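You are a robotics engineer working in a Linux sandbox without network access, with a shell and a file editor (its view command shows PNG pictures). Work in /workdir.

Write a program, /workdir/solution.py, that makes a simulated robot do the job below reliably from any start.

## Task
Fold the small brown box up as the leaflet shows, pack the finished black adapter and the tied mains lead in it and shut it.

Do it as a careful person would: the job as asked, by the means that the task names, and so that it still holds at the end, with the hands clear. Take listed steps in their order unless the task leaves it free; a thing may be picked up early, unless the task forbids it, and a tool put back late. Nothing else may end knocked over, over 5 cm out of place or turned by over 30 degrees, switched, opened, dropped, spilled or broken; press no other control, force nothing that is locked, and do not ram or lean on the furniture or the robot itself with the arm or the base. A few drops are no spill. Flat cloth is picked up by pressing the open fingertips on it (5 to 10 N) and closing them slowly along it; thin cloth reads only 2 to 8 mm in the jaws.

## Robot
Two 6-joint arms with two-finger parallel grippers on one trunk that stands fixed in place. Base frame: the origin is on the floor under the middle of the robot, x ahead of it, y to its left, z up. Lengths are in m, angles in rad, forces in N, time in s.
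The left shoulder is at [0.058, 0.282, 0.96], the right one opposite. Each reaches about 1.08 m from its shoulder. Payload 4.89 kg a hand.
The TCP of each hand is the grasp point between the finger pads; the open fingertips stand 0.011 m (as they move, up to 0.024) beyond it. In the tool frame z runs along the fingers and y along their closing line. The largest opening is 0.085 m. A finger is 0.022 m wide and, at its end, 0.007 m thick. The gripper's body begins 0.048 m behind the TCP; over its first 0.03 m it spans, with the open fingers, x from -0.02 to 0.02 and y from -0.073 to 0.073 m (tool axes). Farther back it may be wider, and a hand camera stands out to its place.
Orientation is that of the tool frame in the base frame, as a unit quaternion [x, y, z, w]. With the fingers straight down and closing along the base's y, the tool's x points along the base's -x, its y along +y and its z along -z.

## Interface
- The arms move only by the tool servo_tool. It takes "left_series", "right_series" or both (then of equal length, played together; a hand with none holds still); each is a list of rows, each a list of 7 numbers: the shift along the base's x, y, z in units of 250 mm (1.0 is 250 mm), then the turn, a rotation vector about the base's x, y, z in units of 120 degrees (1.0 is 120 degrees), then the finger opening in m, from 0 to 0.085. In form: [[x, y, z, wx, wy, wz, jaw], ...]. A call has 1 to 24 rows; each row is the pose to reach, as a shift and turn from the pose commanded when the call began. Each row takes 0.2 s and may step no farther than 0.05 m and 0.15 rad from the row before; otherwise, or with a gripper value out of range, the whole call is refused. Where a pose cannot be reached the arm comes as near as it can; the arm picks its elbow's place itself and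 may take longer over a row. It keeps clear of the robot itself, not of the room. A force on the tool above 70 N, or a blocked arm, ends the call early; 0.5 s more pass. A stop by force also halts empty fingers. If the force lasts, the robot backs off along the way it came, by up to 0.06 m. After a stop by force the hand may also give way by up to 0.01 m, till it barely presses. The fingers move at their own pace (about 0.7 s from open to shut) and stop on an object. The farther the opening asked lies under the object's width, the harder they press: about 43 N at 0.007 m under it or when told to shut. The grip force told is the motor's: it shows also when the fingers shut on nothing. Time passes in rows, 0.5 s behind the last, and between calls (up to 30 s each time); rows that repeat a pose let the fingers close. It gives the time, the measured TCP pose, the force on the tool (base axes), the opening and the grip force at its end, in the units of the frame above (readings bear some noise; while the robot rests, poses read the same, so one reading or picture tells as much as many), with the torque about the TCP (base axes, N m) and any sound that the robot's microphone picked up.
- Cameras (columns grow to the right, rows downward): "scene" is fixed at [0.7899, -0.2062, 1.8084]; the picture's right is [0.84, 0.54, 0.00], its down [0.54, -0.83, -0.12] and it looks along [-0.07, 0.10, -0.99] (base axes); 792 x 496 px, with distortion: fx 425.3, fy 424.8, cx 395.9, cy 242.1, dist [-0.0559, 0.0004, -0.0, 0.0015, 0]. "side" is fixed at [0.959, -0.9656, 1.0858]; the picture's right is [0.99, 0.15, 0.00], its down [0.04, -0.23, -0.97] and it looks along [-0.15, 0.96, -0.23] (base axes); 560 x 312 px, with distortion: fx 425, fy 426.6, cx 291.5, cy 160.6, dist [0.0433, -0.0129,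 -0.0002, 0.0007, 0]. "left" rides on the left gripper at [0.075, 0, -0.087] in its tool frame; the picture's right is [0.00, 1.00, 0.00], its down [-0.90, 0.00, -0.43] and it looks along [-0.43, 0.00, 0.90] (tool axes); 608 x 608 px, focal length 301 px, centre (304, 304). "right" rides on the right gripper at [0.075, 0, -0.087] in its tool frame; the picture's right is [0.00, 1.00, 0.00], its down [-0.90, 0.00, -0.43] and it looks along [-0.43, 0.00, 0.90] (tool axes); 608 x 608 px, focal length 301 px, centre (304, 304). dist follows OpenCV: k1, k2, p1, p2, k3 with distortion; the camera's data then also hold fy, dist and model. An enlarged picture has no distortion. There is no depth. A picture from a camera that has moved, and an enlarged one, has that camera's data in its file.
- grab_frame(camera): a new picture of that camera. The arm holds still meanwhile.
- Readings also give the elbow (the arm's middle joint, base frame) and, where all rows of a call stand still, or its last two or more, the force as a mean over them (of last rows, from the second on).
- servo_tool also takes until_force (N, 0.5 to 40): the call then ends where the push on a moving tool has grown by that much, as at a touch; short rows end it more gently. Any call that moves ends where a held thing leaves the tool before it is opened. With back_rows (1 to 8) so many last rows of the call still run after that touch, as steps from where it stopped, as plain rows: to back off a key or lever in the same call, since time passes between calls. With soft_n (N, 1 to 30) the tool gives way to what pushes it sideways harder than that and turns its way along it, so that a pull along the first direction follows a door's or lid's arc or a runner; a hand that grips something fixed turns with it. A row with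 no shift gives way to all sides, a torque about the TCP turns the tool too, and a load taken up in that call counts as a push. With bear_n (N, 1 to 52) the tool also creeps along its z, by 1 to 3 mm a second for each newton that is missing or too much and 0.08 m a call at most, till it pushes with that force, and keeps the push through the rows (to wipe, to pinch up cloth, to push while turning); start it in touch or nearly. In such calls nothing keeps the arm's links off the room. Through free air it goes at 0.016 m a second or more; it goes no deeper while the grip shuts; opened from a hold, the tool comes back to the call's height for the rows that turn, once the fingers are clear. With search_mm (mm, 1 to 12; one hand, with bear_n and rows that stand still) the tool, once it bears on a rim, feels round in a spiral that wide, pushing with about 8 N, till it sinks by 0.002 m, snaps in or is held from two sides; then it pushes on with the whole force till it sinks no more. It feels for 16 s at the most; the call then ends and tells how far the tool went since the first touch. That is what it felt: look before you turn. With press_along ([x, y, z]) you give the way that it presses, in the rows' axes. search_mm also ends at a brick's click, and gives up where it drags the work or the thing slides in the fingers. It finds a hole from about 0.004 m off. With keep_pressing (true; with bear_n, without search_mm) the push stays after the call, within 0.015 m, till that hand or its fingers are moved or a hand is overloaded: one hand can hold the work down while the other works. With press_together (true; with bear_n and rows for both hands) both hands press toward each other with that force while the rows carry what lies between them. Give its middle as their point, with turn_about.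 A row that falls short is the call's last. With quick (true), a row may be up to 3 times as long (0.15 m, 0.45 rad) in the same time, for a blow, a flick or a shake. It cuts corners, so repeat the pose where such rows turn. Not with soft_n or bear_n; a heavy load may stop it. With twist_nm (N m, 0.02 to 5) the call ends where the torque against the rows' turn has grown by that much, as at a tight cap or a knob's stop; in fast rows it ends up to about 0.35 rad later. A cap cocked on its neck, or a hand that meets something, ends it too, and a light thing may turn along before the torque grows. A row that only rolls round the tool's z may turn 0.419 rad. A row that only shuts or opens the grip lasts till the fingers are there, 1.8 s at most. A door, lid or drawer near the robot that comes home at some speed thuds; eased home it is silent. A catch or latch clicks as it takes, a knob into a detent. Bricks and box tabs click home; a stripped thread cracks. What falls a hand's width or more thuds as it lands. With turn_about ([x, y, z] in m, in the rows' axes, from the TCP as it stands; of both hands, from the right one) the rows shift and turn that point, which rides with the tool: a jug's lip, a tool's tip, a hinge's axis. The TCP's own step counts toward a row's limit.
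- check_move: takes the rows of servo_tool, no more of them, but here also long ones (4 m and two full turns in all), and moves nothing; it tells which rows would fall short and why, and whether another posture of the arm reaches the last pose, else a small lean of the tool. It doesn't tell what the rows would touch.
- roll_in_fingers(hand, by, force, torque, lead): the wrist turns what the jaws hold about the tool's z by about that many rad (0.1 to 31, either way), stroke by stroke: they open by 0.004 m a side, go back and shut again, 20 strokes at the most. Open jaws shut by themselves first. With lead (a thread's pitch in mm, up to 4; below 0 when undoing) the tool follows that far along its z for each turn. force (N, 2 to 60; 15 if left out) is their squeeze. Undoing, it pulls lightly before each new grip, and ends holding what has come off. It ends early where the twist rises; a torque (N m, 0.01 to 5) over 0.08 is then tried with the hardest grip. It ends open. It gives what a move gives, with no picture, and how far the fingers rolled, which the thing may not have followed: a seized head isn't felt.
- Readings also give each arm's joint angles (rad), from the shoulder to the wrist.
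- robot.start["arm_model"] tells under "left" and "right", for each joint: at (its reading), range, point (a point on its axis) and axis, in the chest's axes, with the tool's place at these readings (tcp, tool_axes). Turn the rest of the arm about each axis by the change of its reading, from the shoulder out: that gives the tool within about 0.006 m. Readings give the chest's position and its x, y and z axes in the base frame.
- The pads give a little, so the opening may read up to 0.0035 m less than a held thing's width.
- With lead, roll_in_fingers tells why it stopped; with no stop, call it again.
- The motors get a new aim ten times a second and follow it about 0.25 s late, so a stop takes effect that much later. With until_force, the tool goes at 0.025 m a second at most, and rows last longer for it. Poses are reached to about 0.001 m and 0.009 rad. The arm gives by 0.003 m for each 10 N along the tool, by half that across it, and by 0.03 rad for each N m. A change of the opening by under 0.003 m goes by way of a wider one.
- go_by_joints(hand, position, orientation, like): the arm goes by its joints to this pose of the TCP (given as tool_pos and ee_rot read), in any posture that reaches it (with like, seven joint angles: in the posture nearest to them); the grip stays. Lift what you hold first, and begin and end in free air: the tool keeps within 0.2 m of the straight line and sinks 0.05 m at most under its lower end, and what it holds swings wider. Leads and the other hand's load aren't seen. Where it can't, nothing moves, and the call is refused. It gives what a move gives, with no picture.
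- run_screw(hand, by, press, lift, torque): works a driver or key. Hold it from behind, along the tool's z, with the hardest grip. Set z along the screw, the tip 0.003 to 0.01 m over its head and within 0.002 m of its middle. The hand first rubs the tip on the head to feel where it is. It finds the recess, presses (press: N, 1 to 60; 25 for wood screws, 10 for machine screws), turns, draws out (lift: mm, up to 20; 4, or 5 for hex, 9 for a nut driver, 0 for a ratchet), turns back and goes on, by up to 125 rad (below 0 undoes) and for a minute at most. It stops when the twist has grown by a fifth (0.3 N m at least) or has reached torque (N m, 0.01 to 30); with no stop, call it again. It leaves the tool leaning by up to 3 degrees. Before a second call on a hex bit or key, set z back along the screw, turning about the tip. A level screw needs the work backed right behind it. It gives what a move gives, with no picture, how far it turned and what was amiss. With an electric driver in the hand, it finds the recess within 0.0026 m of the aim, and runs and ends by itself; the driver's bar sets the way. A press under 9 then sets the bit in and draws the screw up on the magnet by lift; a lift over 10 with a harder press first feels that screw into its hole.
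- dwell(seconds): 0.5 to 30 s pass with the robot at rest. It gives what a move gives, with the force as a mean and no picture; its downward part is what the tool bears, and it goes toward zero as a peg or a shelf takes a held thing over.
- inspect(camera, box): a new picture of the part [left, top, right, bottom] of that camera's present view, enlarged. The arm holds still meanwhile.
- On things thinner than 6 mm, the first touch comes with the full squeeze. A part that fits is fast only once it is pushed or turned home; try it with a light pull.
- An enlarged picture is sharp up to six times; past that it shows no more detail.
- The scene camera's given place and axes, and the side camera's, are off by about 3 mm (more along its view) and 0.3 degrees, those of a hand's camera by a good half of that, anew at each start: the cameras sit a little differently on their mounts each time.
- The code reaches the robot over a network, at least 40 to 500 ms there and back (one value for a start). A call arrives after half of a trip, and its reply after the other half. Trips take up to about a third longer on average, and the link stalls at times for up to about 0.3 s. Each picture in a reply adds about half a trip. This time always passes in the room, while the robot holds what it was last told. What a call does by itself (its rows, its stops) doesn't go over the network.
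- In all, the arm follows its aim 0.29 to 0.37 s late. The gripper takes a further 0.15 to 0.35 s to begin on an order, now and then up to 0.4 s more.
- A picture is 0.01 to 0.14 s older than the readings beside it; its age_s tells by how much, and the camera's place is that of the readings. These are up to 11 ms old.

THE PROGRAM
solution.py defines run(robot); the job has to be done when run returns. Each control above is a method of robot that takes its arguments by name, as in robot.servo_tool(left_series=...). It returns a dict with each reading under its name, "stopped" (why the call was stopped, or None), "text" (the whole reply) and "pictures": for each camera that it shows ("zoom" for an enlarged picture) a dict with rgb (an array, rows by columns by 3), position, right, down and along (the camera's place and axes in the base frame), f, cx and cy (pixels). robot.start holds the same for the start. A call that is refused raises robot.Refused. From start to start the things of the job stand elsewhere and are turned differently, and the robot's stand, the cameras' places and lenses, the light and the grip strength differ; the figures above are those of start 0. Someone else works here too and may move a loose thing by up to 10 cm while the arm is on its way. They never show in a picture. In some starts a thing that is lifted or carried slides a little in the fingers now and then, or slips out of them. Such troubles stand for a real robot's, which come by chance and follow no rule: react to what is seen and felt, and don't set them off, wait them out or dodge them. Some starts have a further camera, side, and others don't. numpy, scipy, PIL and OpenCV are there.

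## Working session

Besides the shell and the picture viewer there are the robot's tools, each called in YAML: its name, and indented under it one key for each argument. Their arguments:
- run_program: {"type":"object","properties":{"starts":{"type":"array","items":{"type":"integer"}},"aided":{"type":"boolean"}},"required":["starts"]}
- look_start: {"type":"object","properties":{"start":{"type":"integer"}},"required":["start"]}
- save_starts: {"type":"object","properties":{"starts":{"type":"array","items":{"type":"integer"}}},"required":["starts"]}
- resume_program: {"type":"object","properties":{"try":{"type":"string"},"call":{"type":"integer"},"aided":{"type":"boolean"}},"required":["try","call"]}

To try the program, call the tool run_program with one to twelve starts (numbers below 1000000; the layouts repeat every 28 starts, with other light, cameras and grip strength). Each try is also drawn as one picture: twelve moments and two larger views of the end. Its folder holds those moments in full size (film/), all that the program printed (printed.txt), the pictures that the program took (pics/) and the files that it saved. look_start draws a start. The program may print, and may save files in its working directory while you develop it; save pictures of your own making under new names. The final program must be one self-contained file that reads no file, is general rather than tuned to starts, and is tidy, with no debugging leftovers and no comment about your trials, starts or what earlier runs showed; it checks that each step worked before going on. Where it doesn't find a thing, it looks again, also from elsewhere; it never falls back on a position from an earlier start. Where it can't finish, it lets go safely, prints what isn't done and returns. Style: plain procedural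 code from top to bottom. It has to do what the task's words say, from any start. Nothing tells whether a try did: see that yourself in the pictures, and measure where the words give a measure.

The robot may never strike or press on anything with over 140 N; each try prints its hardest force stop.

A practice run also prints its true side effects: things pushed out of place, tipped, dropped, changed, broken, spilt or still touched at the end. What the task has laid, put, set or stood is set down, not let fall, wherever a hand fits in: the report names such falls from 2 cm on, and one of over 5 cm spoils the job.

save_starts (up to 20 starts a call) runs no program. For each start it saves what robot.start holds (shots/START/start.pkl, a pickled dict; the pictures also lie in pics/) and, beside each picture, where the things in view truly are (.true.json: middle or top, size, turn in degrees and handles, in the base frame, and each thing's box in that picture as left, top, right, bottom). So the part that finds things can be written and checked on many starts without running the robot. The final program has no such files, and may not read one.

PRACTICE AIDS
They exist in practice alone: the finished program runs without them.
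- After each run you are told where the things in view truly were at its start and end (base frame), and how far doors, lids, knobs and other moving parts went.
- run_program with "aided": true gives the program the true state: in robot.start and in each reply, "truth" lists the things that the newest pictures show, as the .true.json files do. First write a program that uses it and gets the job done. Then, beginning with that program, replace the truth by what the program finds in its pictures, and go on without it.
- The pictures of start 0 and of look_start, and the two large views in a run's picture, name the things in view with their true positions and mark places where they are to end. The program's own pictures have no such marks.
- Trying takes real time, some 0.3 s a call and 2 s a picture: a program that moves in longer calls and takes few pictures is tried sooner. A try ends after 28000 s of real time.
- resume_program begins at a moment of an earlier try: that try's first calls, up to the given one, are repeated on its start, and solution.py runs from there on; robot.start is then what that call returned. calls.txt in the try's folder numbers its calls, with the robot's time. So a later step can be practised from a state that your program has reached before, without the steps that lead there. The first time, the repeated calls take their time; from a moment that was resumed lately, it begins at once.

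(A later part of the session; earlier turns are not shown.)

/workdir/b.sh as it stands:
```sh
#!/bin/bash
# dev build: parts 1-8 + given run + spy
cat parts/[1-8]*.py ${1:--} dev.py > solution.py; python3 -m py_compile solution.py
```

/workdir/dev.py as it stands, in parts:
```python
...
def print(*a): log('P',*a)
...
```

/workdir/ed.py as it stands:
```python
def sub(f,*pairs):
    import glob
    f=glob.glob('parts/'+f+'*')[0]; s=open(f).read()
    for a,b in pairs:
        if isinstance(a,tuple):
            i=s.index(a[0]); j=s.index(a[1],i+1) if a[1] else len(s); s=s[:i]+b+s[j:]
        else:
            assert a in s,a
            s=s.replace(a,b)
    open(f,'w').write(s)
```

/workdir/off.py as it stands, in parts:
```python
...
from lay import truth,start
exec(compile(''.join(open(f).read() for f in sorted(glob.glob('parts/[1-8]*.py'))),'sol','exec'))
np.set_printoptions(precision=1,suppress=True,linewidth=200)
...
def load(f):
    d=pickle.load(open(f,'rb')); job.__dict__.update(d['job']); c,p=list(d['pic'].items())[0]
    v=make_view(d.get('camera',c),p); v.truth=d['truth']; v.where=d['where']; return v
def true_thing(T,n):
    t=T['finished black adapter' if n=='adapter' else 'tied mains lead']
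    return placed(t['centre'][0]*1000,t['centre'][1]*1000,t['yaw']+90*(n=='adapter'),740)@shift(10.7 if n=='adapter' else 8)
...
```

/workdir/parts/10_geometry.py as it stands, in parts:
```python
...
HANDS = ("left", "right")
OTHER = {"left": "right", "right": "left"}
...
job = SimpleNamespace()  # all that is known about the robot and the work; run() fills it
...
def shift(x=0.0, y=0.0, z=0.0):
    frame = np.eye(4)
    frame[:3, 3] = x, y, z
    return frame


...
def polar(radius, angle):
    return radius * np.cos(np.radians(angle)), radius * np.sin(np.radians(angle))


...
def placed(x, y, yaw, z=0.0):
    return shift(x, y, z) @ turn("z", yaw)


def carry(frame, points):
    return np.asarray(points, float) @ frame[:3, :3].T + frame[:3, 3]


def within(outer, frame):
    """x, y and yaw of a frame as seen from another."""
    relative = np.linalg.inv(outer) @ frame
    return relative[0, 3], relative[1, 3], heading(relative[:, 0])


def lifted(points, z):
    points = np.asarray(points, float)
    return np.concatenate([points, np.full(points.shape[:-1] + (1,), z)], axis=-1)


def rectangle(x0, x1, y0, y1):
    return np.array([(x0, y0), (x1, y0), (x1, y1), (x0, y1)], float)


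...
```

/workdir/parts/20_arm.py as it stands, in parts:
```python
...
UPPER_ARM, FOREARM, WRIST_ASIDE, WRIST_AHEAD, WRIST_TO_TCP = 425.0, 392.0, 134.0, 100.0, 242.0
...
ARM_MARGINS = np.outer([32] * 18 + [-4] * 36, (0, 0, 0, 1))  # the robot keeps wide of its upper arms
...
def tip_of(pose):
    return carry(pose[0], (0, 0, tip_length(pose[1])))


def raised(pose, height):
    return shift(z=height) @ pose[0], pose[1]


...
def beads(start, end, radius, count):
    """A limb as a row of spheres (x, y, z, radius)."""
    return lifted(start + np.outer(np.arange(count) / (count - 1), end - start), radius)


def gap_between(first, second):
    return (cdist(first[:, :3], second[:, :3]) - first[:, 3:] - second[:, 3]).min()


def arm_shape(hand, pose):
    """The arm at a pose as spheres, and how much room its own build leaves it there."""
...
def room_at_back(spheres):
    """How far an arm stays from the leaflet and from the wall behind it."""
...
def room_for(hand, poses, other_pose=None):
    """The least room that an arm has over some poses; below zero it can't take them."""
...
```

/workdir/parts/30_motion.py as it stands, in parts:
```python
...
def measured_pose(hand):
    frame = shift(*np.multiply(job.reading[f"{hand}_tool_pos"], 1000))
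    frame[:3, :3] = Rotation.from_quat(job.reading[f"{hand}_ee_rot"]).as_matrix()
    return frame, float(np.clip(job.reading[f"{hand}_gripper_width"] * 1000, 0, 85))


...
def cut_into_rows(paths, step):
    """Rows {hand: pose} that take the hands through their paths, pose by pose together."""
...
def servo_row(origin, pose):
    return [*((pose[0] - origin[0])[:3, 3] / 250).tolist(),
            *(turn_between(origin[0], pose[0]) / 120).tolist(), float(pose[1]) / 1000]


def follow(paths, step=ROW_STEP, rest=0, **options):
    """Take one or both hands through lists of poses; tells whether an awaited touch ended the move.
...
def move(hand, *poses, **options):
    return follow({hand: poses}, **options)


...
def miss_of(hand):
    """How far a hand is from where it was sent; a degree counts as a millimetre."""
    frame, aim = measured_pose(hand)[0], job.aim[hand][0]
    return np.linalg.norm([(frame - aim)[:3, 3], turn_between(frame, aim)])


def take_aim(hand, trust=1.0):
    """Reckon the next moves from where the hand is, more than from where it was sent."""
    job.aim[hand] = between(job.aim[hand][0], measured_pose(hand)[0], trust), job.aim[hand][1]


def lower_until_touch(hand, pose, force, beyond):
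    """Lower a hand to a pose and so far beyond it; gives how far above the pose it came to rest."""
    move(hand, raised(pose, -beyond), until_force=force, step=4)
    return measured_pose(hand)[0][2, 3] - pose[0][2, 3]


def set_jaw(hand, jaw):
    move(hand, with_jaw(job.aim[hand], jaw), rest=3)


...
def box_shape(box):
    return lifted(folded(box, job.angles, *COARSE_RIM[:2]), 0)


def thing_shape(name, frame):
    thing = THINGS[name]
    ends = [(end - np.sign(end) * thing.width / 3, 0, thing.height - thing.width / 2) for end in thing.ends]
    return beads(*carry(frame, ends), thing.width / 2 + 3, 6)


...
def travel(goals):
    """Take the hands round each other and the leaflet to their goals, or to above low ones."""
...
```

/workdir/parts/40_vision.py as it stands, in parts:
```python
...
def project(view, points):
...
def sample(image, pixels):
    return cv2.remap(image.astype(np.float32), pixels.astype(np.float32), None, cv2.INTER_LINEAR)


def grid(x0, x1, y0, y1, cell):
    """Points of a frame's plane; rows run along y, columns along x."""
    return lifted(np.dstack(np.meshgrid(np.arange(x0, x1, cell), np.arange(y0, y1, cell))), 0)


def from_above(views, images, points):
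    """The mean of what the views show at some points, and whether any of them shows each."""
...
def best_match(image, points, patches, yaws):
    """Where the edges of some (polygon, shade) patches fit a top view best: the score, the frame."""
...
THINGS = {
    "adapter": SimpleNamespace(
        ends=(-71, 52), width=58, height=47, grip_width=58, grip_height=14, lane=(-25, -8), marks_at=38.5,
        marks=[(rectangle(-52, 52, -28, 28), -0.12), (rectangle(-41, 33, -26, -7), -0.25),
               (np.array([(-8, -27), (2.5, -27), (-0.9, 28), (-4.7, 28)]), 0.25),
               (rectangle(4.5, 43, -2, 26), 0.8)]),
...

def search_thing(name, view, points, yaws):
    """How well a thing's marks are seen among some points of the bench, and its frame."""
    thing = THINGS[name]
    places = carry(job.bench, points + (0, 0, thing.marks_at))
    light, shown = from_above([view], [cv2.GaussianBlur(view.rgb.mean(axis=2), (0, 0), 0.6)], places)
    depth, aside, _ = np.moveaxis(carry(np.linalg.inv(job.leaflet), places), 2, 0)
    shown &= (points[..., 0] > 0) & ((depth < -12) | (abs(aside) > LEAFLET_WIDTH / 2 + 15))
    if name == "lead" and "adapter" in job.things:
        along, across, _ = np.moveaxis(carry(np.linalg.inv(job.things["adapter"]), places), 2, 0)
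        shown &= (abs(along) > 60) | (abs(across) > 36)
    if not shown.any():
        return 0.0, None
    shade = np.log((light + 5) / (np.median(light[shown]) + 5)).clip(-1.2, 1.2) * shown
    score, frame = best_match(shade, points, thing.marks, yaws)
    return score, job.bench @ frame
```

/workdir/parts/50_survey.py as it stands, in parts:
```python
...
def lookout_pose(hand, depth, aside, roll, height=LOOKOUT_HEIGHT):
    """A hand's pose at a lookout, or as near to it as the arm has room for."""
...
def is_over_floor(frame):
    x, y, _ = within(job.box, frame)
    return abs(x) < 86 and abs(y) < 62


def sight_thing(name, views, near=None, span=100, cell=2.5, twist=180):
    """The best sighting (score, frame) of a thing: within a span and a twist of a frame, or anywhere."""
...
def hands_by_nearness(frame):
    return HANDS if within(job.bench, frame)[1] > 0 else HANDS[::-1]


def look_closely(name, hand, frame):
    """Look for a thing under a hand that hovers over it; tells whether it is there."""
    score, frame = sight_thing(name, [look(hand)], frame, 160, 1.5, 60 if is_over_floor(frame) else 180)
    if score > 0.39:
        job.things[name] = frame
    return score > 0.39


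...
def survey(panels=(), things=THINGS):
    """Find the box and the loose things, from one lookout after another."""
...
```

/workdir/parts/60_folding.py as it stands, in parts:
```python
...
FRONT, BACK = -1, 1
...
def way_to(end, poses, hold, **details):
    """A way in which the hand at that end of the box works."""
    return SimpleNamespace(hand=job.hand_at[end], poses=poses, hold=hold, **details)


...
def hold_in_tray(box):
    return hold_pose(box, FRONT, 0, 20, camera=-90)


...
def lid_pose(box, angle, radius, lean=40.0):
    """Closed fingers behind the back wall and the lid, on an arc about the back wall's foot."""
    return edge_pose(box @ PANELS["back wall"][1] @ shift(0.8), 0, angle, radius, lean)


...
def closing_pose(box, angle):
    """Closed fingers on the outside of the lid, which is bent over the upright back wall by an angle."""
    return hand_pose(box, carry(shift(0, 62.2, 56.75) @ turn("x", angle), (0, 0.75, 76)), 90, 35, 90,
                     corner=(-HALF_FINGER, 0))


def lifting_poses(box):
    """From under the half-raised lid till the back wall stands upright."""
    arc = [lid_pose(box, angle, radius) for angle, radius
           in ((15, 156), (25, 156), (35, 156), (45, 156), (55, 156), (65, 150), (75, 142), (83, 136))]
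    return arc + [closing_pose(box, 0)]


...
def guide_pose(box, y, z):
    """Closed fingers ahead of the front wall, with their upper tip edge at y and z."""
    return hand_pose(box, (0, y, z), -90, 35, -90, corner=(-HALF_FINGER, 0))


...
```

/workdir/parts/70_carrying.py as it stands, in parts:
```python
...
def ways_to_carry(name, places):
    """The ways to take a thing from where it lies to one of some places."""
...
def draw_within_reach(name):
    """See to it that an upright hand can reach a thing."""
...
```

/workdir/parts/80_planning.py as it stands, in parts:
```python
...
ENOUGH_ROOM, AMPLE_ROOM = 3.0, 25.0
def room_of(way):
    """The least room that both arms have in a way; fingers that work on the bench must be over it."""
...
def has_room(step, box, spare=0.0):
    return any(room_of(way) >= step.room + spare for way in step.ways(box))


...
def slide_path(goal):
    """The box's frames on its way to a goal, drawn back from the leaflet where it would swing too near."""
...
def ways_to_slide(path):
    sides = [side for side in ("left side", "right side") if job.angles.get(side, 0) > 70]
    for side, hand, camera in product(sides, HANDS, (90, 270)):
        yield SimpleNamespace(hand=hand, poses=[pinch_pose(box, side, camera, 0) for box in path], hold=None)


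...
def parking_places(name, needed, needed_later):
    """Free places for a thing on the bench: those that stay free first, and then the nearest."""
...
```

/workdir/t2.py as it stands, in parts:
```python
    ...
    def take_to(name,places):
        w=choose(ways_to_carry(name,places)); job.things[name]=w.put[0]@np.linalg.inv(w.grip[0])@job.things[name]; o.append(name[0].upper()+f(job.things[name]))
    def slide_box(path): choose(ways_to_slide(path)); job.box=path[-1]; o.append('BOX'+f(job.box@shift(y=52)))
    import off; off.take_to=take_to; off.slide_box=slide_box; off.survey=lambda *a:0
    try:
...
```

View /workdir/v/m.png

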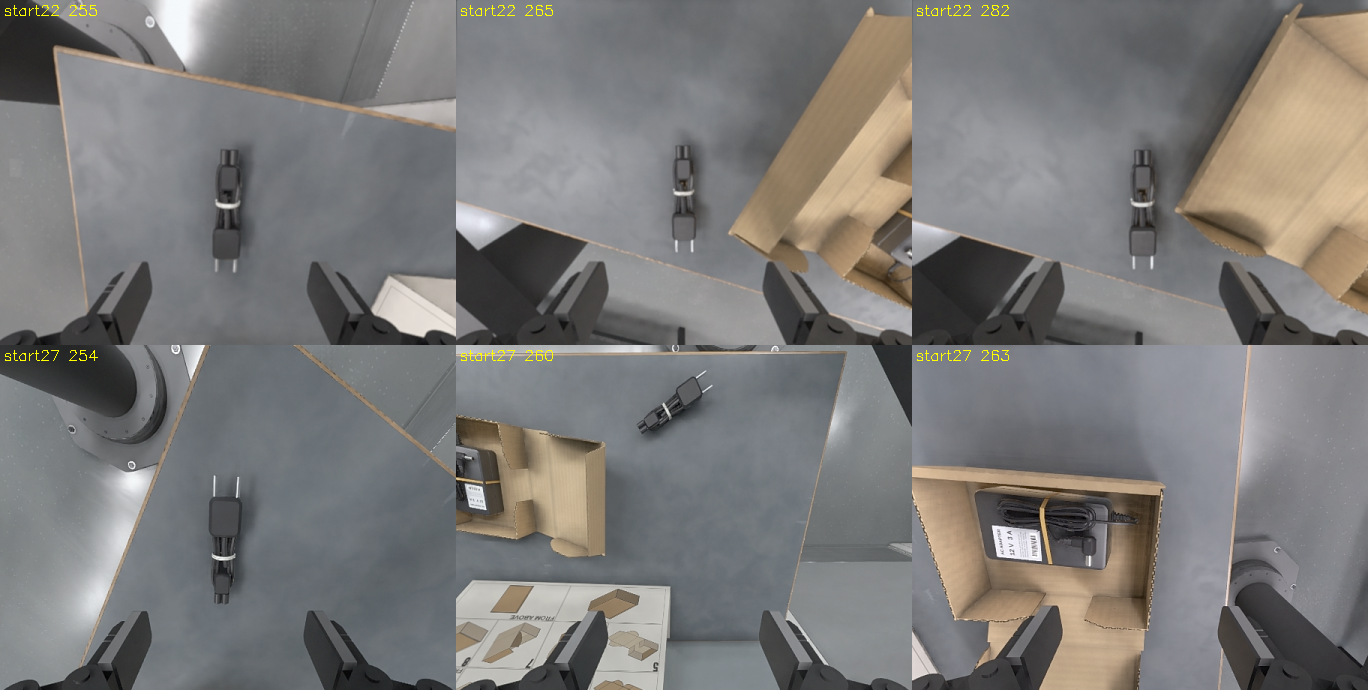

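```bash
cd /workdir && cat > t13.py <<'P'
from off import *
for n in (260,261,263,270,271):
    v=load('runs/038_start27/p%d.pkl'%n); T=true_thing(v.truth,'lead')
    s,f=sight_thing('lead',[v]); s2,f2=sight_thing('lead',[v],T,30)
    print(n,v.camera,'%.2f'%s,np.array(within(job.box,f)),'true %.2f'%s2,np.array(within(job.bench,T)),'last',np.array(within(job.bench,job.things['lead'])), np.array(within(job.box,job.things['adapter'])))
P
python3 t13.py; cat t5.py | head -40; ls runs/03[3-8]*/p*.pkl | wc -l; df -h . | tail -1
```

```text
260 left 0.51 [-132.5  290.7  119.1] true 0.28 [ 68.6 197.5 -60. ] last [ 86.5 297.  -63. ] [  5.1 -20.1  -2.9]
261 right 0.51 [-73.1  -1.1  94.1] true 0.12 [ 68.6 197.5 -60. ] last [ 86.5 297.  -63. ] [  5.1 -20.1  -2.9]
263 right 0.53 [-73.5   1.3  94.1] true 0.00 [ 68.6 197.5 -60. ] last [  92.5 -102.5   85. ] [  5.  -20.2  -2.9]
270 left 0.51 [-143.2  293.9  -50.9] true 0.30 [ 68.6 197.5 -60. ] last [  91.5 -102.    85. ] [  5.  -20.2  -2.9]
271 right 0.46 [-64.    5.3 -90.9] true 0.14 [ 68.6 197.5 -60. ] last [  91.5 -102.    85. ] [  5.  -20.2  -2.9]
from off import *
import re
ims=[]
for d in sorted(glob.glob('runs/033*')+glob.glob('runs/028*')):
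    L=open(d+'/log.txt').read().split('\n')
    for a,b in zip(L,L[1:]):
        if b.startswith('C adapter'):
            v=load(d+'/p%03d.pkl'%int(a.split()[1])); T=true_thing(v.truth,'adapter')
            cam=carry(np.linalg.inv(T),v.frame[:3,3]).round()
            key=(d,int(np.sign(cam[0])),abs(within(job.box,T)[1])<60)
            if key in [k for k,_ in ims]: continue
            px=project(v,carry(T,grid(-90,70,-55,55,0.5)+(0,0,33)))
            im=(255*(cv2.remap(v.rgb,px.astype('f4'),None,1)/255)**0.55).astype('u1')[...,::-1].copy()
            for p,_ in THINGS['adapter'].marks: cv2.polylines(im,[((p+(90,55))*2).astype('i4')],True,(0,0,255),1)
            cv2.putText(im,d[-7:]+str(cam),(2,12),0,0.4,(0,255,255),1); ims.append((key,im))
ims=[i for _,i in ims][:12]; ims+=[ims[0]*0]*(-len(ims)%4)
cv2.imwrite('v/m.png',np.vstack([np.hstack(ims[i:i+4]) for i in range(0,len(ims),4)]))
fs=sorted(glob.glob('runs/033_start0/p2*.pkl')); load(fs[-1])
fr=job.things['adapter']; print(np.array(within(job.bench,fr)))
print([(w.hand,round(room_of(w))) for w in ways_to_carry('adapter',[fr])],[(w.hand,round(room_of(w))) for w in ways_to_pack('adapter',job.box)])
hand='right';name='adapter';frame=fr
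line = shift(*frame[:3, 3]) @ turn("z", heading(job.shoulder[hand] - frame[:3, 3]))
shape = thing_shape(name, np.linalg.inv(line) @ frame); behind = (shape[:, 0] - shape[:, 3]).min(); print(behind)
for lean in (25,35,45,52,60): print(lean,[round(room_for(hand,[hand_pose(line,(behind-b,0,17),c,lean,jaw=25)])) for b in (45,20) for c in(165,195)])
2698
/dev/vda        252G  8.0G   74G  10% /
```

```bash
cd /workdir && cat > t14.py <<'P'
# benchmark: true vs false scores. usage: t14.py variant part
from off import *
import off,random
var=sys.argv[1]
src=open('parts/40_vision.py').read(); src=src[src.index('def search_thing'):]
V={'0':None}
for k in (0.0,0.15,0.3): V['b%g'%k]=("    score, frame = best_match(shade","    brown = from_above([view], [view.brown], places)[0] * shown\n    shade += brown * (%g - shade)\n    score, frame = best_match(shade"%k)
if V[var]: assert V[var][0] in src; exec(src.replace(*V[var]),off.__dict__)
fs=sorted(glob.glob('runs/03[568]_*/p*.pkl')); random.seed(1); random.shuffle(fs)
R=[];t=time.time();nf=nc=0
for f in fs:
    d=pickle.load(open(f,'rb'))
    if 'leaflet' not in d['job'] or int(f[-7:-4])<16 or 'scene' in d['pic']: continue
    close='closely' in d['where']
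    if (nc if close else nf)>=(130 if close else 150): continue
    nc+=close; nf+=not close
    v=load(f)
    for n in THINGS:
        try: T=true_thing(v.truth,n)
        except KeyError: continue
        px=project(v,carry(T,[(-50,0,20),(0,0,20),(50,0,20)])); vis=sample(v.free,px[None]).min()>0.99
        tip=tip_of(measured_pose(v.camera))
        if close and np.linalg.norm((tip-T[:3,3])[:2])>60: continue
        if n=='lead' and 'finished black adapter' in v.truth: job.things['adapter']=true_thing(v.truth,'adapter')
        if job.angles.get('lid',0)>60 or (not close and is_over_floor(T)): continue
        s,fr=off.sight_thing(n,[v],T,160,1.5,60 if is_over_floor(T) else 180) if close else off.sight_thing(n,[v])
        if fr is None: continue
        e=np.array(within(T,fr)); R.append((f,n,close,vis,s,e,is_over_floor(T)))
pickle.dump(R,open('v/bench_%s.pkl'%var,'wb')); print(var,time.time()-t)
P
cat > t15.py <<'P'
import pickle,sys,numpy as np
np.set_printoptions(precision=2,suppress=True,linewidth=200)
for var in sys.argv[1:]:
    R=pickle.load(open('v/bench_%s.pkl'%var,'rb')); print('==',var)
    P=lambda x,q:np.percentile(x,q) if len(x) else ''
    for n in('adapter','lead'):
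        for close,inb in((0,0),(1,0),(1,1)):
            r=[x for x in R if x[1]==n and x[2]==close and x[6]==inb]; hit=[x for x in r if np.hypot(*x[5][:2])<30]; fal=[x for x in r if np.hypot(*x[5][:2])>=30]
            print(n,close,inb,'hit',len(hit),P([x[4] for x in hit if x[3]],[0,10,50]),'flip',sum(abs(x[5][2])>90 for x in hit),'err',P([abs(x[5][1]) for x in hit],[90,100]),P([abs((x[5][2]+90)%180-90) for x in hit],[90,100]),'false',len(fal),P([x[4] for x in fal],[50,90,100]),'missed',sum(x[3] for x in fal))
P
export OMP_NUM_THREADS=1; (timeout 560 python3 t14.py 0 & timeout 560 python3 t14.py b0.15; wait); python3 t15.py 0 b0.15
```

```text
0 222.58035492897034
b0.15 222.56234216690063
== 0
adapter 0 0 hit 64 [0.48 0.51 0.56] flip 0 err [2.48 3.81] [4.18 6.  ] false 59 [0.32 0.35 0.36] missed 0
adapter 1 0 hit 29 [0.45 0.48 0.52] flip 0 err [2.09 2.5 ] [3. 3.] false 0  missed 0
adapter 1 1 hit 24 [0.49 0.49 0.51] flip 0 err [1.25 1.59] [3. 3.] false 0  missed 0
lead 0 0 hit 57 [0.41 0.5  0.56] flip 2 err [5.79 9.86] [ 5.25 10.  ] false 80 [0.48 0.52 0.54] missed 5
lead 1 0 hit 40 [0.44 0.47 0.54] flip 0 err [2.12 6.04] [3. 6.] false 0  missed 0
lead 1 1 hit 25 [0.36 0.37 0.44] flip 0 err [3.06 4.51] [3. 6.] false 0  missed 0
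== b0.15
adapter 0 0 hit 64 [0.5  0.53 0.57] flip 0 err [2.37 3.81] [4.25 7.  ] false 59 [0.28 0.31 0.32] missed 0
adapter 1 0 hit 29 [0.46 0.49 0.53] flip 0 err [2.5  3.64] [3. 6.] false 0  missed 0
adapter 1 1 hit 24 [0.51 0.52 0.54] flip 0 err [1.4  1.59] [3. 3.] false 0  missed 0
lead 0 0 hit 64 [0.41 0.47 0.55] flip 2 err [ 8.09 11.61] [ 9.75 15.  ] false 73 [0.36 0.41 0.44] missed 0
lead 1 0 hit 40 [0.44 0.47 0.54] flip 0 err [2.12 6.04] [3. 6.] false 0  missed 0
lead 1 1 hit 25 [0.43 0.44 0.53] flip 0 err [1.44 1.86] [3. 3.] false 0  missed 0
```

```bash
cd /workdir && export OMP_NUM_THREADS=1; (timeout 560 python3 t14.py b0 & timeout 560 python3 t14.py b0.3; wait); python3 t15.py b0 b0.3; cat > t16.py <<'P'
from off import *
R=pickle.load(open('v/bench_%s.pkl'%sys.argv[1],'rb'))
r=[x for x in R if x[1]=='lead']
fal=sorted([x for x in r if np.hypot(*x[5][:2])>=30],key=lambda x:-x[4])[:8]
low=sorted([x for x in r if np.hypot(*x[5][:2])<30 and x[3]],key=lambda x:x[4])[:8]
bad=sorted([x for x in r if np.hypot(*x[5][:2])<30 and x[2]],key=lambda x:-abs(x[5][1]))[:4]
ims=[]
for x in fal+low+bad:
    v=load(x[0]); T=true_thing(v.truth,'lead')@placed(*x[5])
    px=project(v,carry(T,grid(-90,70,-45,45,0.5)+(0,0,20)))
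    im=(255*(cv2.remap(v.rgb,px.astype('f4'),None,1)/255)**0.7).astype('u1')[...,::-1].copy()
    for p,_ in THINGS['lead'].marks: cv2.polylines(im,[((p+(90,45))*2).astype('i4')],True,(0,0,255),1)
    cv2.putText(im,x[0][5:-4]+' %.2f'%x[4],(2,12),0,0.4,(0,255,255),1); ims.append(im)
cv2.imwrite('v/m.png',np.vstack([np.hstack(ims[i:i+4]) for i in range(0,len(ims),4)]))
P
python3 t16.py b0.15
```

```text
b0.3 188.40468668937683
b0 188.40485072135925
== b0
adapter 0 0 hit 64 [0.5  0.52 0.56] flip 0 err [2.34 3.47] [4.25 7.  ] false 59 [0.28 0.3  0.32] missed 0
adapter 1 0 hit 29 [0.45 0.47 0.53] flip 0 err [2.34 3.64] [3. 6.] false 0  missed 0
adapter 1 1 hit 24 [0.49 0.49 0.5 ] flip 0 err [1.4  1.59] [3. 3.] false 0  missed 0
lead 0 0 hit 64 [0.41 0.47 0.55] flip 2 err [ 8.09 11.61] [ 9.75 15.  ] false 73 [0.35 0.41 0.43] missed 0
lead 1 0 hit 40 [0.44 0.47 0.54] flip 0 err [2.12 6.04] [3. 6.] false 0  missed 0
lead 1 1 hit 25 [0.37 0.4  0.52] flip 0 err [1.44 1.86] [3. 3.] false 0  missed 0
== b0.3
adapter 0 0 hit 64 [0.5  0.54 0.57] flip 0 err [2.47 3.47] [4.25 7.  ] false 59 [0.29 0.31 0.34] missed 0
adapter 1 0 hit 29 [0.47 0.5  0.54] flip 0 err [2.34 3.64] [3. 6.] false 0  missed 0
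adapter 1 1 hit 24 [0.53 0.55 0.57] flip 0 err [1.22 1.59] [3. 3.] false 0  missed 0
lead 0 0 hit 64 [0.41 0.47 0.55] flip 2 err [ 8.09 11.61] [ 9.75 15.  ] false 73 [0.36 0.42 0.44] missed 0
lead 1 0 hit 40 [0.44 0.47 0.54] flip 0 err [2.12 6.04] [3. 6.] false 0  missed 0
lead 1 1 hit 25 [0.44 0.46 0.53] flip 0 err [1.44 1.86] [3. 3.] false 0  missed 0
```

View /workdir/v/m.png

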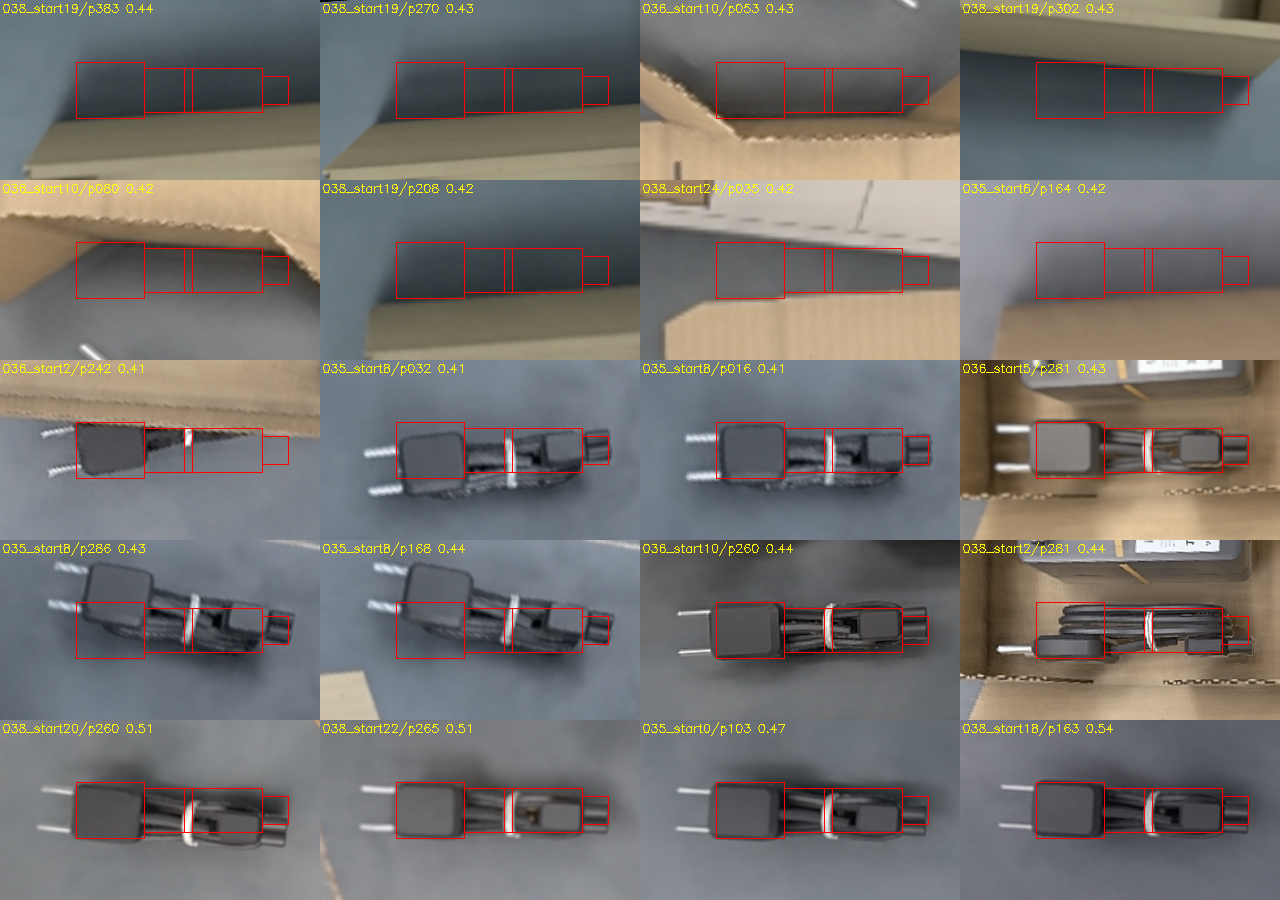

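```bash
cd /workdir && python3 - <<'P'
from ed import sub
sub('40',("    score, frame = best_match(shade","    shade += from_above([view], [view.brown], places)[0] * shown * (CARD_SHADE - shade)\n    score, frame = best_match(shade"),
("}\n\n\ndef search_thing","}\nCARD_SHADE = 0.2  # all that is brown counts as this light, so that the box's shadows make no marks\n\n\ndef search_thing"))
s=open('t14.py').read()
a=s.index("src=open"); b=s.index("fs=sorted")
s=s[:a]+'''tie,pin=map(float,var.split('_'))
m=THINGS['lead'].marks; m[3]=(m[3][0],tie); m+=[(rectangle(-67,-52,8*y,11*y),pin) for y in(-1,1)]
'''+s[b:]
open('t14.py','w').write(s)
P
export OMP_NUM_THREADS=1; (timeout 560 python3 t14.py 3_0.8 & timeout 560 python3 t14.py 4_1.5; wait); python3 t15.py 3_0.8 4_1.5; python3 t16.py 3_0.8
```

```text
3_0.8 226.1008334159851
4_1.5 226.11222887039185
== 3_0.8
adapter 0 0 hit 64 [0.5  0.54 0.57] flip 0 err [2.42 3.47] [4.25 7.  ] false 59 [0.28 0.31 0.33] missed 0
adapter 1 0 hit 29 [0.46 0.49 0.53] flip 0 err [2.5  3.64] [3. 6.] false 0  missed 0
adapter 1 1 hit 24 [0.52 0.53 0.55] flip 0 err [1.22 1.59] [3. 3.] false 0  missed 0
lead 0 0 hit 64 [0.35 0.47 0.53] flip 1 err [ 5.68 11.61] [ 8.25 10.  ] false 73 [0.29 0.33 0.37] missed 0
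lead 1 0 hit 40 [0.45 0.47 0.55] flip 0 err [1.14 2.83] [0.3 3. ] false 0  missed 0
lead 1 1 hit 25 [0.42 0.44 0.51] flip 0 err [1.61 1.86] [0. 3.] false 0  missed 0
== 4_1.5
adapter 0 0 hit 64 [0.5  0.54 0.57] flip 0 err [2.42 3.47] [4.25 7.  ] false 59 [0.28 0.31 0.33] missed 0
adapter 1 0 hit 29 [0.46 0.49 0.53] flip 0 err [2.5  3.64] [3. 6.] false 0  missed 0
adapter 1 1 hit 24 [0.52 0.53 0.55] flip 0 err [1.22 1.59] [3. 3.] false 0  missed 0
lead 0 0 hit 64 [0.33 0.49 0.53] flip 1 err [ 3.75 11.61] [ 4.75 10.  ] false 73 [0.29 0.33 0.36] missed 0
lead 1 0 hit 40 [0.42 0.48 0.55] flip 0 err [1.42 2.83] [3. 3.] false 0  missed 0
lead 1 1 hit 25 [0.4  0.42 0.5 ] flip 0 err [1.61 1.86] [3. 3.] false 0  missed 0
```

View /workdir/v/m.png

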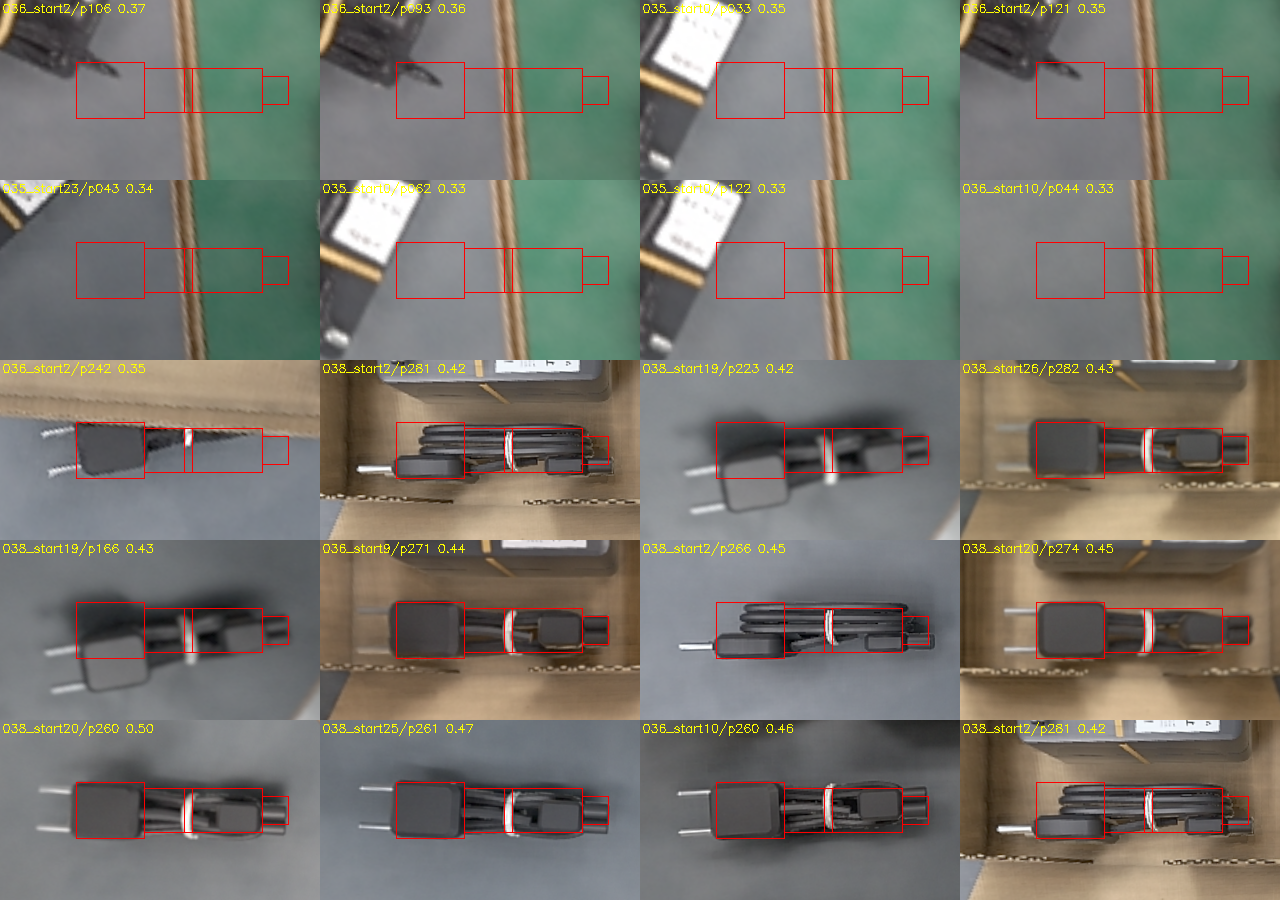

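```bash
cd /workdir && cp -r parts v/parts_038 && (python3 t2.py $(seq 0 13) > v/plan_a.txt & python3 t2.py $(seq 14 27) > v/plan_b.txt; wait); cat v/plan_a.txt v/plan_b.txt > v/plan_old.txt; python3 - <<'P'
from ed import sub
sub('40',("(rectangle(41, 54, -7, 7), -0.8), (rectangle(2, 6, -11, 11), 1.2)]),",
"(rectangle(41, 54, -7, 7), -0.8), (rectangle(2, 6, -11, 11), 3.0),\n               (rectangle(-67, -52, -11, -8), 0.8), (rectangle(-67, -52, 8, 11), 0.8)]),"))
sub('20',("""    room = min(UPPER_ARM + FOREARM - 8 - length, length - 130, 3 * (172 - roll),
               gap_between(near, far) - 22)""",
"""    mount = lifted([shoulder - 310 * up], 150)
    room = min(UPPER_ARM + FOREARM - 8 - length, length - 156, 3 * (172 - roll),
               gap_between(np.vstack([near, mount]), far[:14]) - 38, gap_between(near, far[14:]) - 26)"""))
sub('60',(("def lifting_poses","def stand_lid_up"),'''def lifting_poses(box):
    """From behind the half-raised lid to under it, and on till the back wall stands upright."""
    under = [(10, 220, 20), (3.5, 190, 26), (4, 165, 26)]
    upward = [(angle, 156) for angle in (8, 15, 25, 35, 45, 55)] + [(65, 150), (75, 142), (83, 136)]
    return [lid_pose(box, *place) for place in under + upward] + [closing_pose(box, 0)]


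def ways_to_stand_lid_up(box):
    for camera in (job.near, job.near + 180):
        flap = partial(flap_pose, box, camera)
        poses = [flap(3, 40, 70), flap(3, 40), flap(50, 25), lid_pose(box, 33, 272, 20), *lifting_poses(box)[::3]]
        yield way_to(BACK, poses, hold_in_tray(box), flap=flap)


'''),
("""    hand, flap, arc = way.hand, way.flap, partial(lid_pose, job.box)
""","""    hand, flap = way.hand, way.flap
"""),
("""    move(hand, arc(33, 272, 20), arc(10, 225), arc(3.5, 190, 26), arc(4, 165, 26), arc(8, 156))
    move(hand, *lifting_poses(job.box))
    move(hand, *lifting_poses(job.box)[::-1], arc(15, 240))
""","""    move(hand, lid_pose(job.box, 33, 272, 20), *lifting_poses(job.box))
    move(hand, *lifting_poses(job.box)[::-1])
"""),
("""    poses = [lid_pose(box, 15, 240), lid_pose(box, 15, 156), closing_pose(box, 70)]
    yield way_to(BACK, poses, guide_pose(box, -52, 75))""","""    yield way_to(BACK, [*lifting_poses(box)[::3], closing_pose(box, 70)], guide_pose(box, -52, 75))"""),
("follow({closer: way.poses[:2], guider","follow({closer: way.poses[:1], guider"))
P
cat ed.py; grep -n "def stand_lid_up" -B3 -A12 parts/60_folding.py;  (python3 t2.py $(seq 0 13) > v/plan_a.txt & python3 t2.py $(seq 14 27) > v/plan_b.txt; wait); cat v/plan_a.txt v/plan_b.txt > v/plan_new.txt; diff <(sed 's/ [0-9]*s$//' v/plan_old.txt) <(sed 's/ [0-9]*s$//' v/plan_new.txt)
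```

```text
def sub(f,*pairs):
    import glob
    f=glob.glob('parts/'+f+'*')[0]; s=open(f).read()
    for a,b in pairs:
        if isinstance(a,tuple):
            i=s.index(a[0]); j=s.index(a[1],i+1) if a[1] else len(s); s=s[:i]+b+s[j:]
        else:
            assert a in s,a
            s=s.replace(a,b)
    open(f,'w').write(s)
243-        yield way_to(BACK, poses, hold_in_tray(box), flap=flap)
244-
245-
246:def stand_lid_up(way):
247-    """Lift the lid by its flap till the fingers fit under it, and then push it upright."""
248-    hand, flap = way.hand, way.flap
249-    take_places(way)
250-    move(hand, flap(3, 40, 70), flap(3, 40), step=20)
251-    move(hand, flap(3, 2.5), rest=3)
252-    move(hand, *[flap(angle, 2.5) for angle in range(8, 51, 7)], rest=8)
253-    move(hand, flap(50, 25), rest=4)
254-    move(hand, lid_pose(job.box, 33, 272, 20), *lifting_poses(job.box))
255-    move(hand, *lifting_poses(job.box)[::-1])
256-
257-
258-def guide_pose(box, y, z):Traceback (most recent call last):
  File "/workdir/t2.py", line 18, in <module>
    make_room(steps); w,r=first_with_room(steps[0].ways(job.box),room_of,25); o.append('%s%d'%(w.hand[0],min(r,25)) if r<12 else w.hand[0])
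    ~~~~~~~~~^^^^^^^
  File "sol", line 1433, in make_room
  File "sol", line 1212, in draw_within_reach
  File "sol", line 1199, in rake_nearer
  File "sol", line 442, in travel
  File "sol", line 411, in routes
AttributeError: 'types.SimpleNamespace' object has no attribute 'aim'
Traceback (most recent call last):
  File "/workdir/t2.py", line 18, in <module>
    make_room(steps); w,r=first_with_room(steps[0].ways(job.box),room_of,25); o.append('%s%d'%(w.hand[0],min(r,25)) if r<12 else w.hand[0])
    ~~~~~~~~~^^^^^^^
  File "sol", line 1433, in make_room
  File "sol", line 1212, in draw_within_reach
  File "sol", line 1199, in rake_nearer
  File "sol", line 442, in travel
  File "sol", line 411, in routes
AttributeError: 'types.SimpleNamespace' object has no attribute 'aim'
Traceback (most recent call last):
  File "/workdir/t2.py", line 18, in <module>
    make_room(steps); w,r=first_with_room(steps[0].ways(job.box),room_of,25); o.append('%s%d'%(w.hand[0],min(r,25)) if r<12 else w.hand[0])
    ~~~~~~~~~^^^^^^^
  File "sol", line 1432, in make_room
  File "sol", line 1211, in draw_within_reach
  File "sol", line 1198, in rake_nearer
  File "sol", line 443, in travel
  File "sol", line 412, in routes
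AttributeError: 'types.SimpleNamespace' object has no attribute 'aim'
Traceback (most recent call last):
  File "/workdir/t2.py", line 18, in <module>
    make_room(steps); w,r=first_with_room(steps[0].ways(job.box),room_of,25); o.append('%s%d'%(w.hand[0],min(r,25)) if r<12 else w.hand[0])
    ~~~~~~~~~^^^^^^^
  File "sol", line 1432, in make_room
  File "sol", line 1211, in draw_within_reach
  File "sol", line 1198, in rake_nearer
  File "sol", line 443, in travel
  File "sol", line 412, in routes
AttributeError: 'types.SimpleNamespace' object has no attribute 'aim'
```

```bash
cd /workdir && python3 - <<'P'
s=open('t2.py').read()
s=s.replace("    import off;","""    def rake(name,d):
        fr=job.things[name]; u=(job.shoulder[hands_by_nearness(fr)[0]]-fr[:3,3])[:2]; job.things[name]=shift(*u/np.linalg.norm(u)*d)@fr; o.append('rake%d'%d)
    import off; off.rake_nearer=rake;""").replace("lambda *a:0","lambda *a,**k:0")
open('t2.py','w').write(s)
s=open('off.py').read().replace("glob.glob('parts/[1-8]*.py')","glob.glob(__import__('os').environ.get('PARTS','parts')+'/[1-8]*.py')")
open('off.py','w').write(s)
P
export OMP_NUM_THREADS=1; (PARTS=v/parts_038 python3 t2.py $(seq 0 27) > v/plan_old.txt & python3 t2.py $(seq 0 27) > v/plan_new.txt; wait); diff <(sed 's/ [0-9]*s$//' v/plan_old.txt) <(sed 's/ [0-9]*s$//' v/plan_new.txt) | grep '^[<>]' | sort -k2,2n -s
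```

```text
< 1 13/18 (154 92 6) r r r r l l r BOX(159 89 0) r L(234 374 -45) l l l l l l rake16 r l l
> 1 13/18 (154 92 6) r r r r l l r BOX(159 89 0) r L(259 374 -45) l l l l l l rake16 r l l
< 2 61/-30 (147 95 37) r BOX(160 30 -12) l r r l l r r l l l l l l rake54 r l l
> 2 61/-30 (147 95 37) r BOX(160 30 -12) l r r l l r r l l l l l L(310 324 -45) l rake54 r l l
< 6 -93/61 (141 25 0) r L(359 400 180) BOX(199 180 0) l r r l l r r l l l l l l r l l
> 6 -97/61 (141 25 0) r L(359 400 180) BOX(199 180 0) l r r l l r r l l l l l l r l l
< 8 2/26 (157 -11 31) r A(360 -349 45) BOX(185 -89 11) r r r r r r r BOX(160 90 -12) l l l l l l r l l
> 8 2/26 (157 -11 31) r BOX(185 -60 11) r r r L(285 400 180) BOX(170 120 0) r l r r l l l l l l r l l
< 11 -37/47 (170 31 2) r L(359 350 0) BOX(184 90 -12) l r r l r r r l l l l l l r l l
> 11 -37/47 (170 31 2) r L(160 400 0) BOX(199 90 -12) l r r l r r r l l l l l l r l l
< 13 -50/57 (147 17 -6) r L(84 375 -135) BOX(185 90 -12) l r r l r r r l l l l l l r l l
> 13 -50/57 (147 17 -6) r L(84 350 -135) BOX(200 90 0) l r r l r r r l l l l l l r l l
< 16 61/-17 (211 90 -16) L(209 400 0) r BOX(160 90 -12) l r r l l r r l l l l l l rake26 r l l
> 16 61/-17 (211 90 -16) L(184 375 0) r BOX(160 90 -12) l r r l l r r L(109 374 0) l l l l l l rake26 r l l
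< 18 -53/61 (175 69 -24) r BOX(200 -30 12) r r r r r r r l l L(360 349 45) BOX(170 90 -12) l l l l r l l
> 18 -53/61 (175 69 -24) r BOX(220 -30 12) r r r r r r r l l L(360 349 45) BOX(170 90 -12) l l l l r l l
< 19 -16/59 (123 14 7) r L(109 374 45) BOX(169 60 0) l r r l l r r l l l l l l9 r l l9
> 19 -16/59 (123 14 7) r BOX(169 0 -12) l r r l l A(184 -374 135) r r l l l r7 l l r l l
```

```bash
cd /workdir && python3 - <<'P'
from ed import sub
sub('90',(("def let_go","def carry_out"),''))
sub('30',("""            if job.load:
                rooms.append(room_at_back(beads(*carry(pose[0], [(-50, 0, 15), (50, 0, 15)]), 25, 2)))
""","""            if job.load:
                rooms += [room_at_back(beads(*carry(pose[0], [(-50, 0, 15), (50, 0, 15)]), 25, 2)),
                          within(job.bench, pose[0])[0] - 25]
"""),
('"""The least room that the arms, and a thing that is carried, have along some paths."""','"""The least room that the arms have along some paths; a thing that is carried must stay over the bench."""'),
("""        take_aim(hand, 0.4 if miss_of(hand) < 3 else 1)
""",'''        take_aim(hand, 0.4 if miss_of(hand) < 3 else 1)


def draw_back(hand):
    """Take a hand up and away from the work, in the first direction that its arm allows."""
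    frame, jaw = job.aim[hand]
    upward = [(0, 0, 70)] + [(*polar(40, angle), 70) for angle in range(0, 360, 45)]
    retreats = [(frame @ shift(z=-70), jaw)] + [(shift(*offset) @ frame, jaw) for offset in upward]
    for retreat in sorted(retreats, key=lambda pose: -min(room_for(hand, [pose], job.aim[OTHER[hand]]), 8)):
        check = job.robot.check_move(**servo_series(cut_into_rows({hand: [retreat]}, 15)))
        if "fall short" not in check["text"]:
            move(hand, retreat, step=15)
            return


def let_go():
    """Set down what is still held, open the fingers, and draw both hands back from the work."""
    for hand in HANDS:
        if job.load and job.aim[hand][1] == 0 and measured_pose(hand)[1] > 10:
            lower_until_touch(hand, raised(job.aim[hand], job.bench[2, 3] - tip_of(job.aim[hand])[2]), 4, 0)
    job.load = None
    for hand in HANDS:
        if tip_of(job.aim[hand])[2] < job.bench[2, 3] + 220:
            width = measured_pose(hand)[1]
            with suppress(Setback):
                if width > 0.8:
                    set_jaw(hand, min(width + 12, 85))
                draw_back(hand)
'''),
("""def follow(paths""",'''def servo_series(rows):
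    return {f"{hand}_series": [servo_row(job.aim[hand], row[hand]) for row in rows] for hand in rows[0]}


def follow(paths'''),
("""        series = {f"{hand}_series": [servo_row(job.aim[hand], row[hand]) for row in batch] for hand in paths}
        job.reading = job.robot.servo_tool(**series, **options)""","""        job.reading = job.robot.servo_tool(**servo_series(batch), **options)"""))
sub('50',("""    with suppress(ShortOfAim):
        travel({hand: lookout_pose(hand, *lookout) for hand in HANDS})
    return""","""    for _ in range(2):
        try:
            travel({hand: lookout_pose(hand, *lookout) for hand in HANDS})
            break
        except ShortOfAim:
            let_go()
    return"""))
sub('70',("if not look_closely(name, hand, job.things[name]):","if not look_closely(name, hand, job.things.pop(name)):"))
sub('80',('''def make_room(steps):''','''def is_hemmed_in(name, box):
    """Whether a hand would meet the box on its way down to a thing."""
    spheres = [arm_shape(way.hand, raised(way.poses[1], height))[0] + ARM_MARGINS
               for way in ways_to_carry(name, [box]) for height in (0, 30, 60)]
    return gap_between(np.vstack(spheres), box_shape(box)) < -3


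def part_from_box(step):
    """Slide the box away from the thing that a step packs; if that doesn't part them, put the thing aside."""
    name = step.packs
    others = [thing_shape(other, frame) for other, frame in job.things.items() if not is_over_floor(frame)]
    gaps = [min(gap_between(box_shape(job.box), shape) - 3, 10) for shape in others]
    for x, y in sorted(product((0, -30, 30), range(-150, 151, 30)), key=np.linalg.norm):
        path = slide_path(job.box @ shift(x, y))
        swept = np.vstack([box_shape(box) for box in path])
        if (not is_hemmed_in(name, path[-2]) and all(gap_between(swept, shape) > gap for shape, gap in zip(others, gaps))
                and has_room(step, path[-1]) and can_slide(path)):
            slide_box(path)
            survey(["back wall"])
            break
    if name in job.things and is_hemmed_in(name, job.box):
        around = box_shape(job.box) + (0, 0, 0, 50)
        take_to(name, parking_places(name, around, around))
        survey(["back wall"])


def make_room(steps):'''),
("""    if steps[0].packs:
        draw_within_reach(steps[0].packs)
""","""    name = steps[0].packs
    if name:
        draw_within_reach(name)
        if not is_over_floor(job.things[name]) and is_hemmed_in(name, job.box):
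            part_from_box(steps[0])
"""),
("any(room_of(way) > ENOUGH_ROOM for way in ways_to_slide(slide_path(box)[::4]))","can_slide(slide_path(box))"),
("""def best_place(steps):""",'''def can_slide(path):
    return any(room_of(way) > ENOUGH_ROOM for way in ways_to_slide(path[::4]))


def best_place(steps):'''))
P
cat rs.py; sed -i 's/^    import off; off.rake/    import off; off.part_from_box=lambda s:o.append("HEMMED"); off.rake/' t2.py; export OMP_NUM_THREADS=1; (python3 t2.py $(seq 0 13) > v/plan_a.txt & python3 t2.py $(seq 14 27) > v/plan_b.txt; wait); cat v/plan_a.txt v/plan_b.txt | grep "HEMMED\|FAIL\|[lr][0-9-]"
```

```text
# rs.py run_dir 'title of next step' : builds solution.py that resumes after the last D before that step; prints call number
import sys,re,pickle,base64,os
d,title=sys.argv[1:3]; L=open(f'runs/{d}/log.txt').read().split('\n')
exec(open('off.py').read()); T=[s.title for s in list_steps()]; title=[t for t in T if title in t][0]; prev=T[T.index(title)-1]
end=max(i for i,l in enumerate(L) if l.startswith('D') and (prev in l or (T.index(title)==2 and l.endswith(' side'))))
n=max(int(l.split()[1]) for l in L[:end] if ' pic ' in l)
j=pickle.load(open(f'runs/{d}/p{n:03d}.pkl','rb'))['job']; j['reading']={a:b for a,b in j['reading'].items() if a not in('pictures','truth')}
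os.system('./b.sh parts/90_run.py')
open('solution.py','a').write(f'resume({base64.b64encode(pickle.dumps(j))!r},{title!r})\n'); print(d,'spy call',n)
0 10/29 (175 0 -158) r r10 r r r r l3 l3 L(335 349 90) BOX(200 179 156) r r l r r r rake104 r l r 4s
4 3/53 (127 38 14) r r3 r r l l A(209 -324 -135) BOX(170 0 -12) r r l l l l l l r l l 1s
10 -3/25 (129 29 11) l L(310 25 -90) BOX(185 179 -36) r r r l l r r l l l l11 l l r l l 3s
15 10/23 (163 39 -10) L(159 375 44) l l10 r r l l r r l l l l l l rake64 r l l 1s
19 -16/59 (123 14 7) r BOX(169 0 -12) l r r l l A(184 -374 135) r r l l l r7 l l r l l 5s
21 24/10 (176 -13 0) r r10 r r l l A(110 -374 -90) r6 BOX(169 0 -12) A(184 -375 -90) r l l l r l l r l l 1sTraceback (most recent call last):
  File "<stdin>", line 2, in <module>
  File "/workdir/ed.py", line 6, in sub
    i=s.index(a[0]); j=s.index(a[1],i+1) if a[1] else len(s); s=s[:i]+b+s[j:]
ValueError: substring not found
```

```bash
cd /workdir && grep -n "def let_go\|def carry_out\|def begin\|def make_room" parts/*
```

```text
parts/80_planning.py:117:def make_room(steps):
parts/80_planning.py:170:def let_go():
parts/80_planning.py:190:def carry_out(steps):
parts/80_planning.py:214:def begin(robot):
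```

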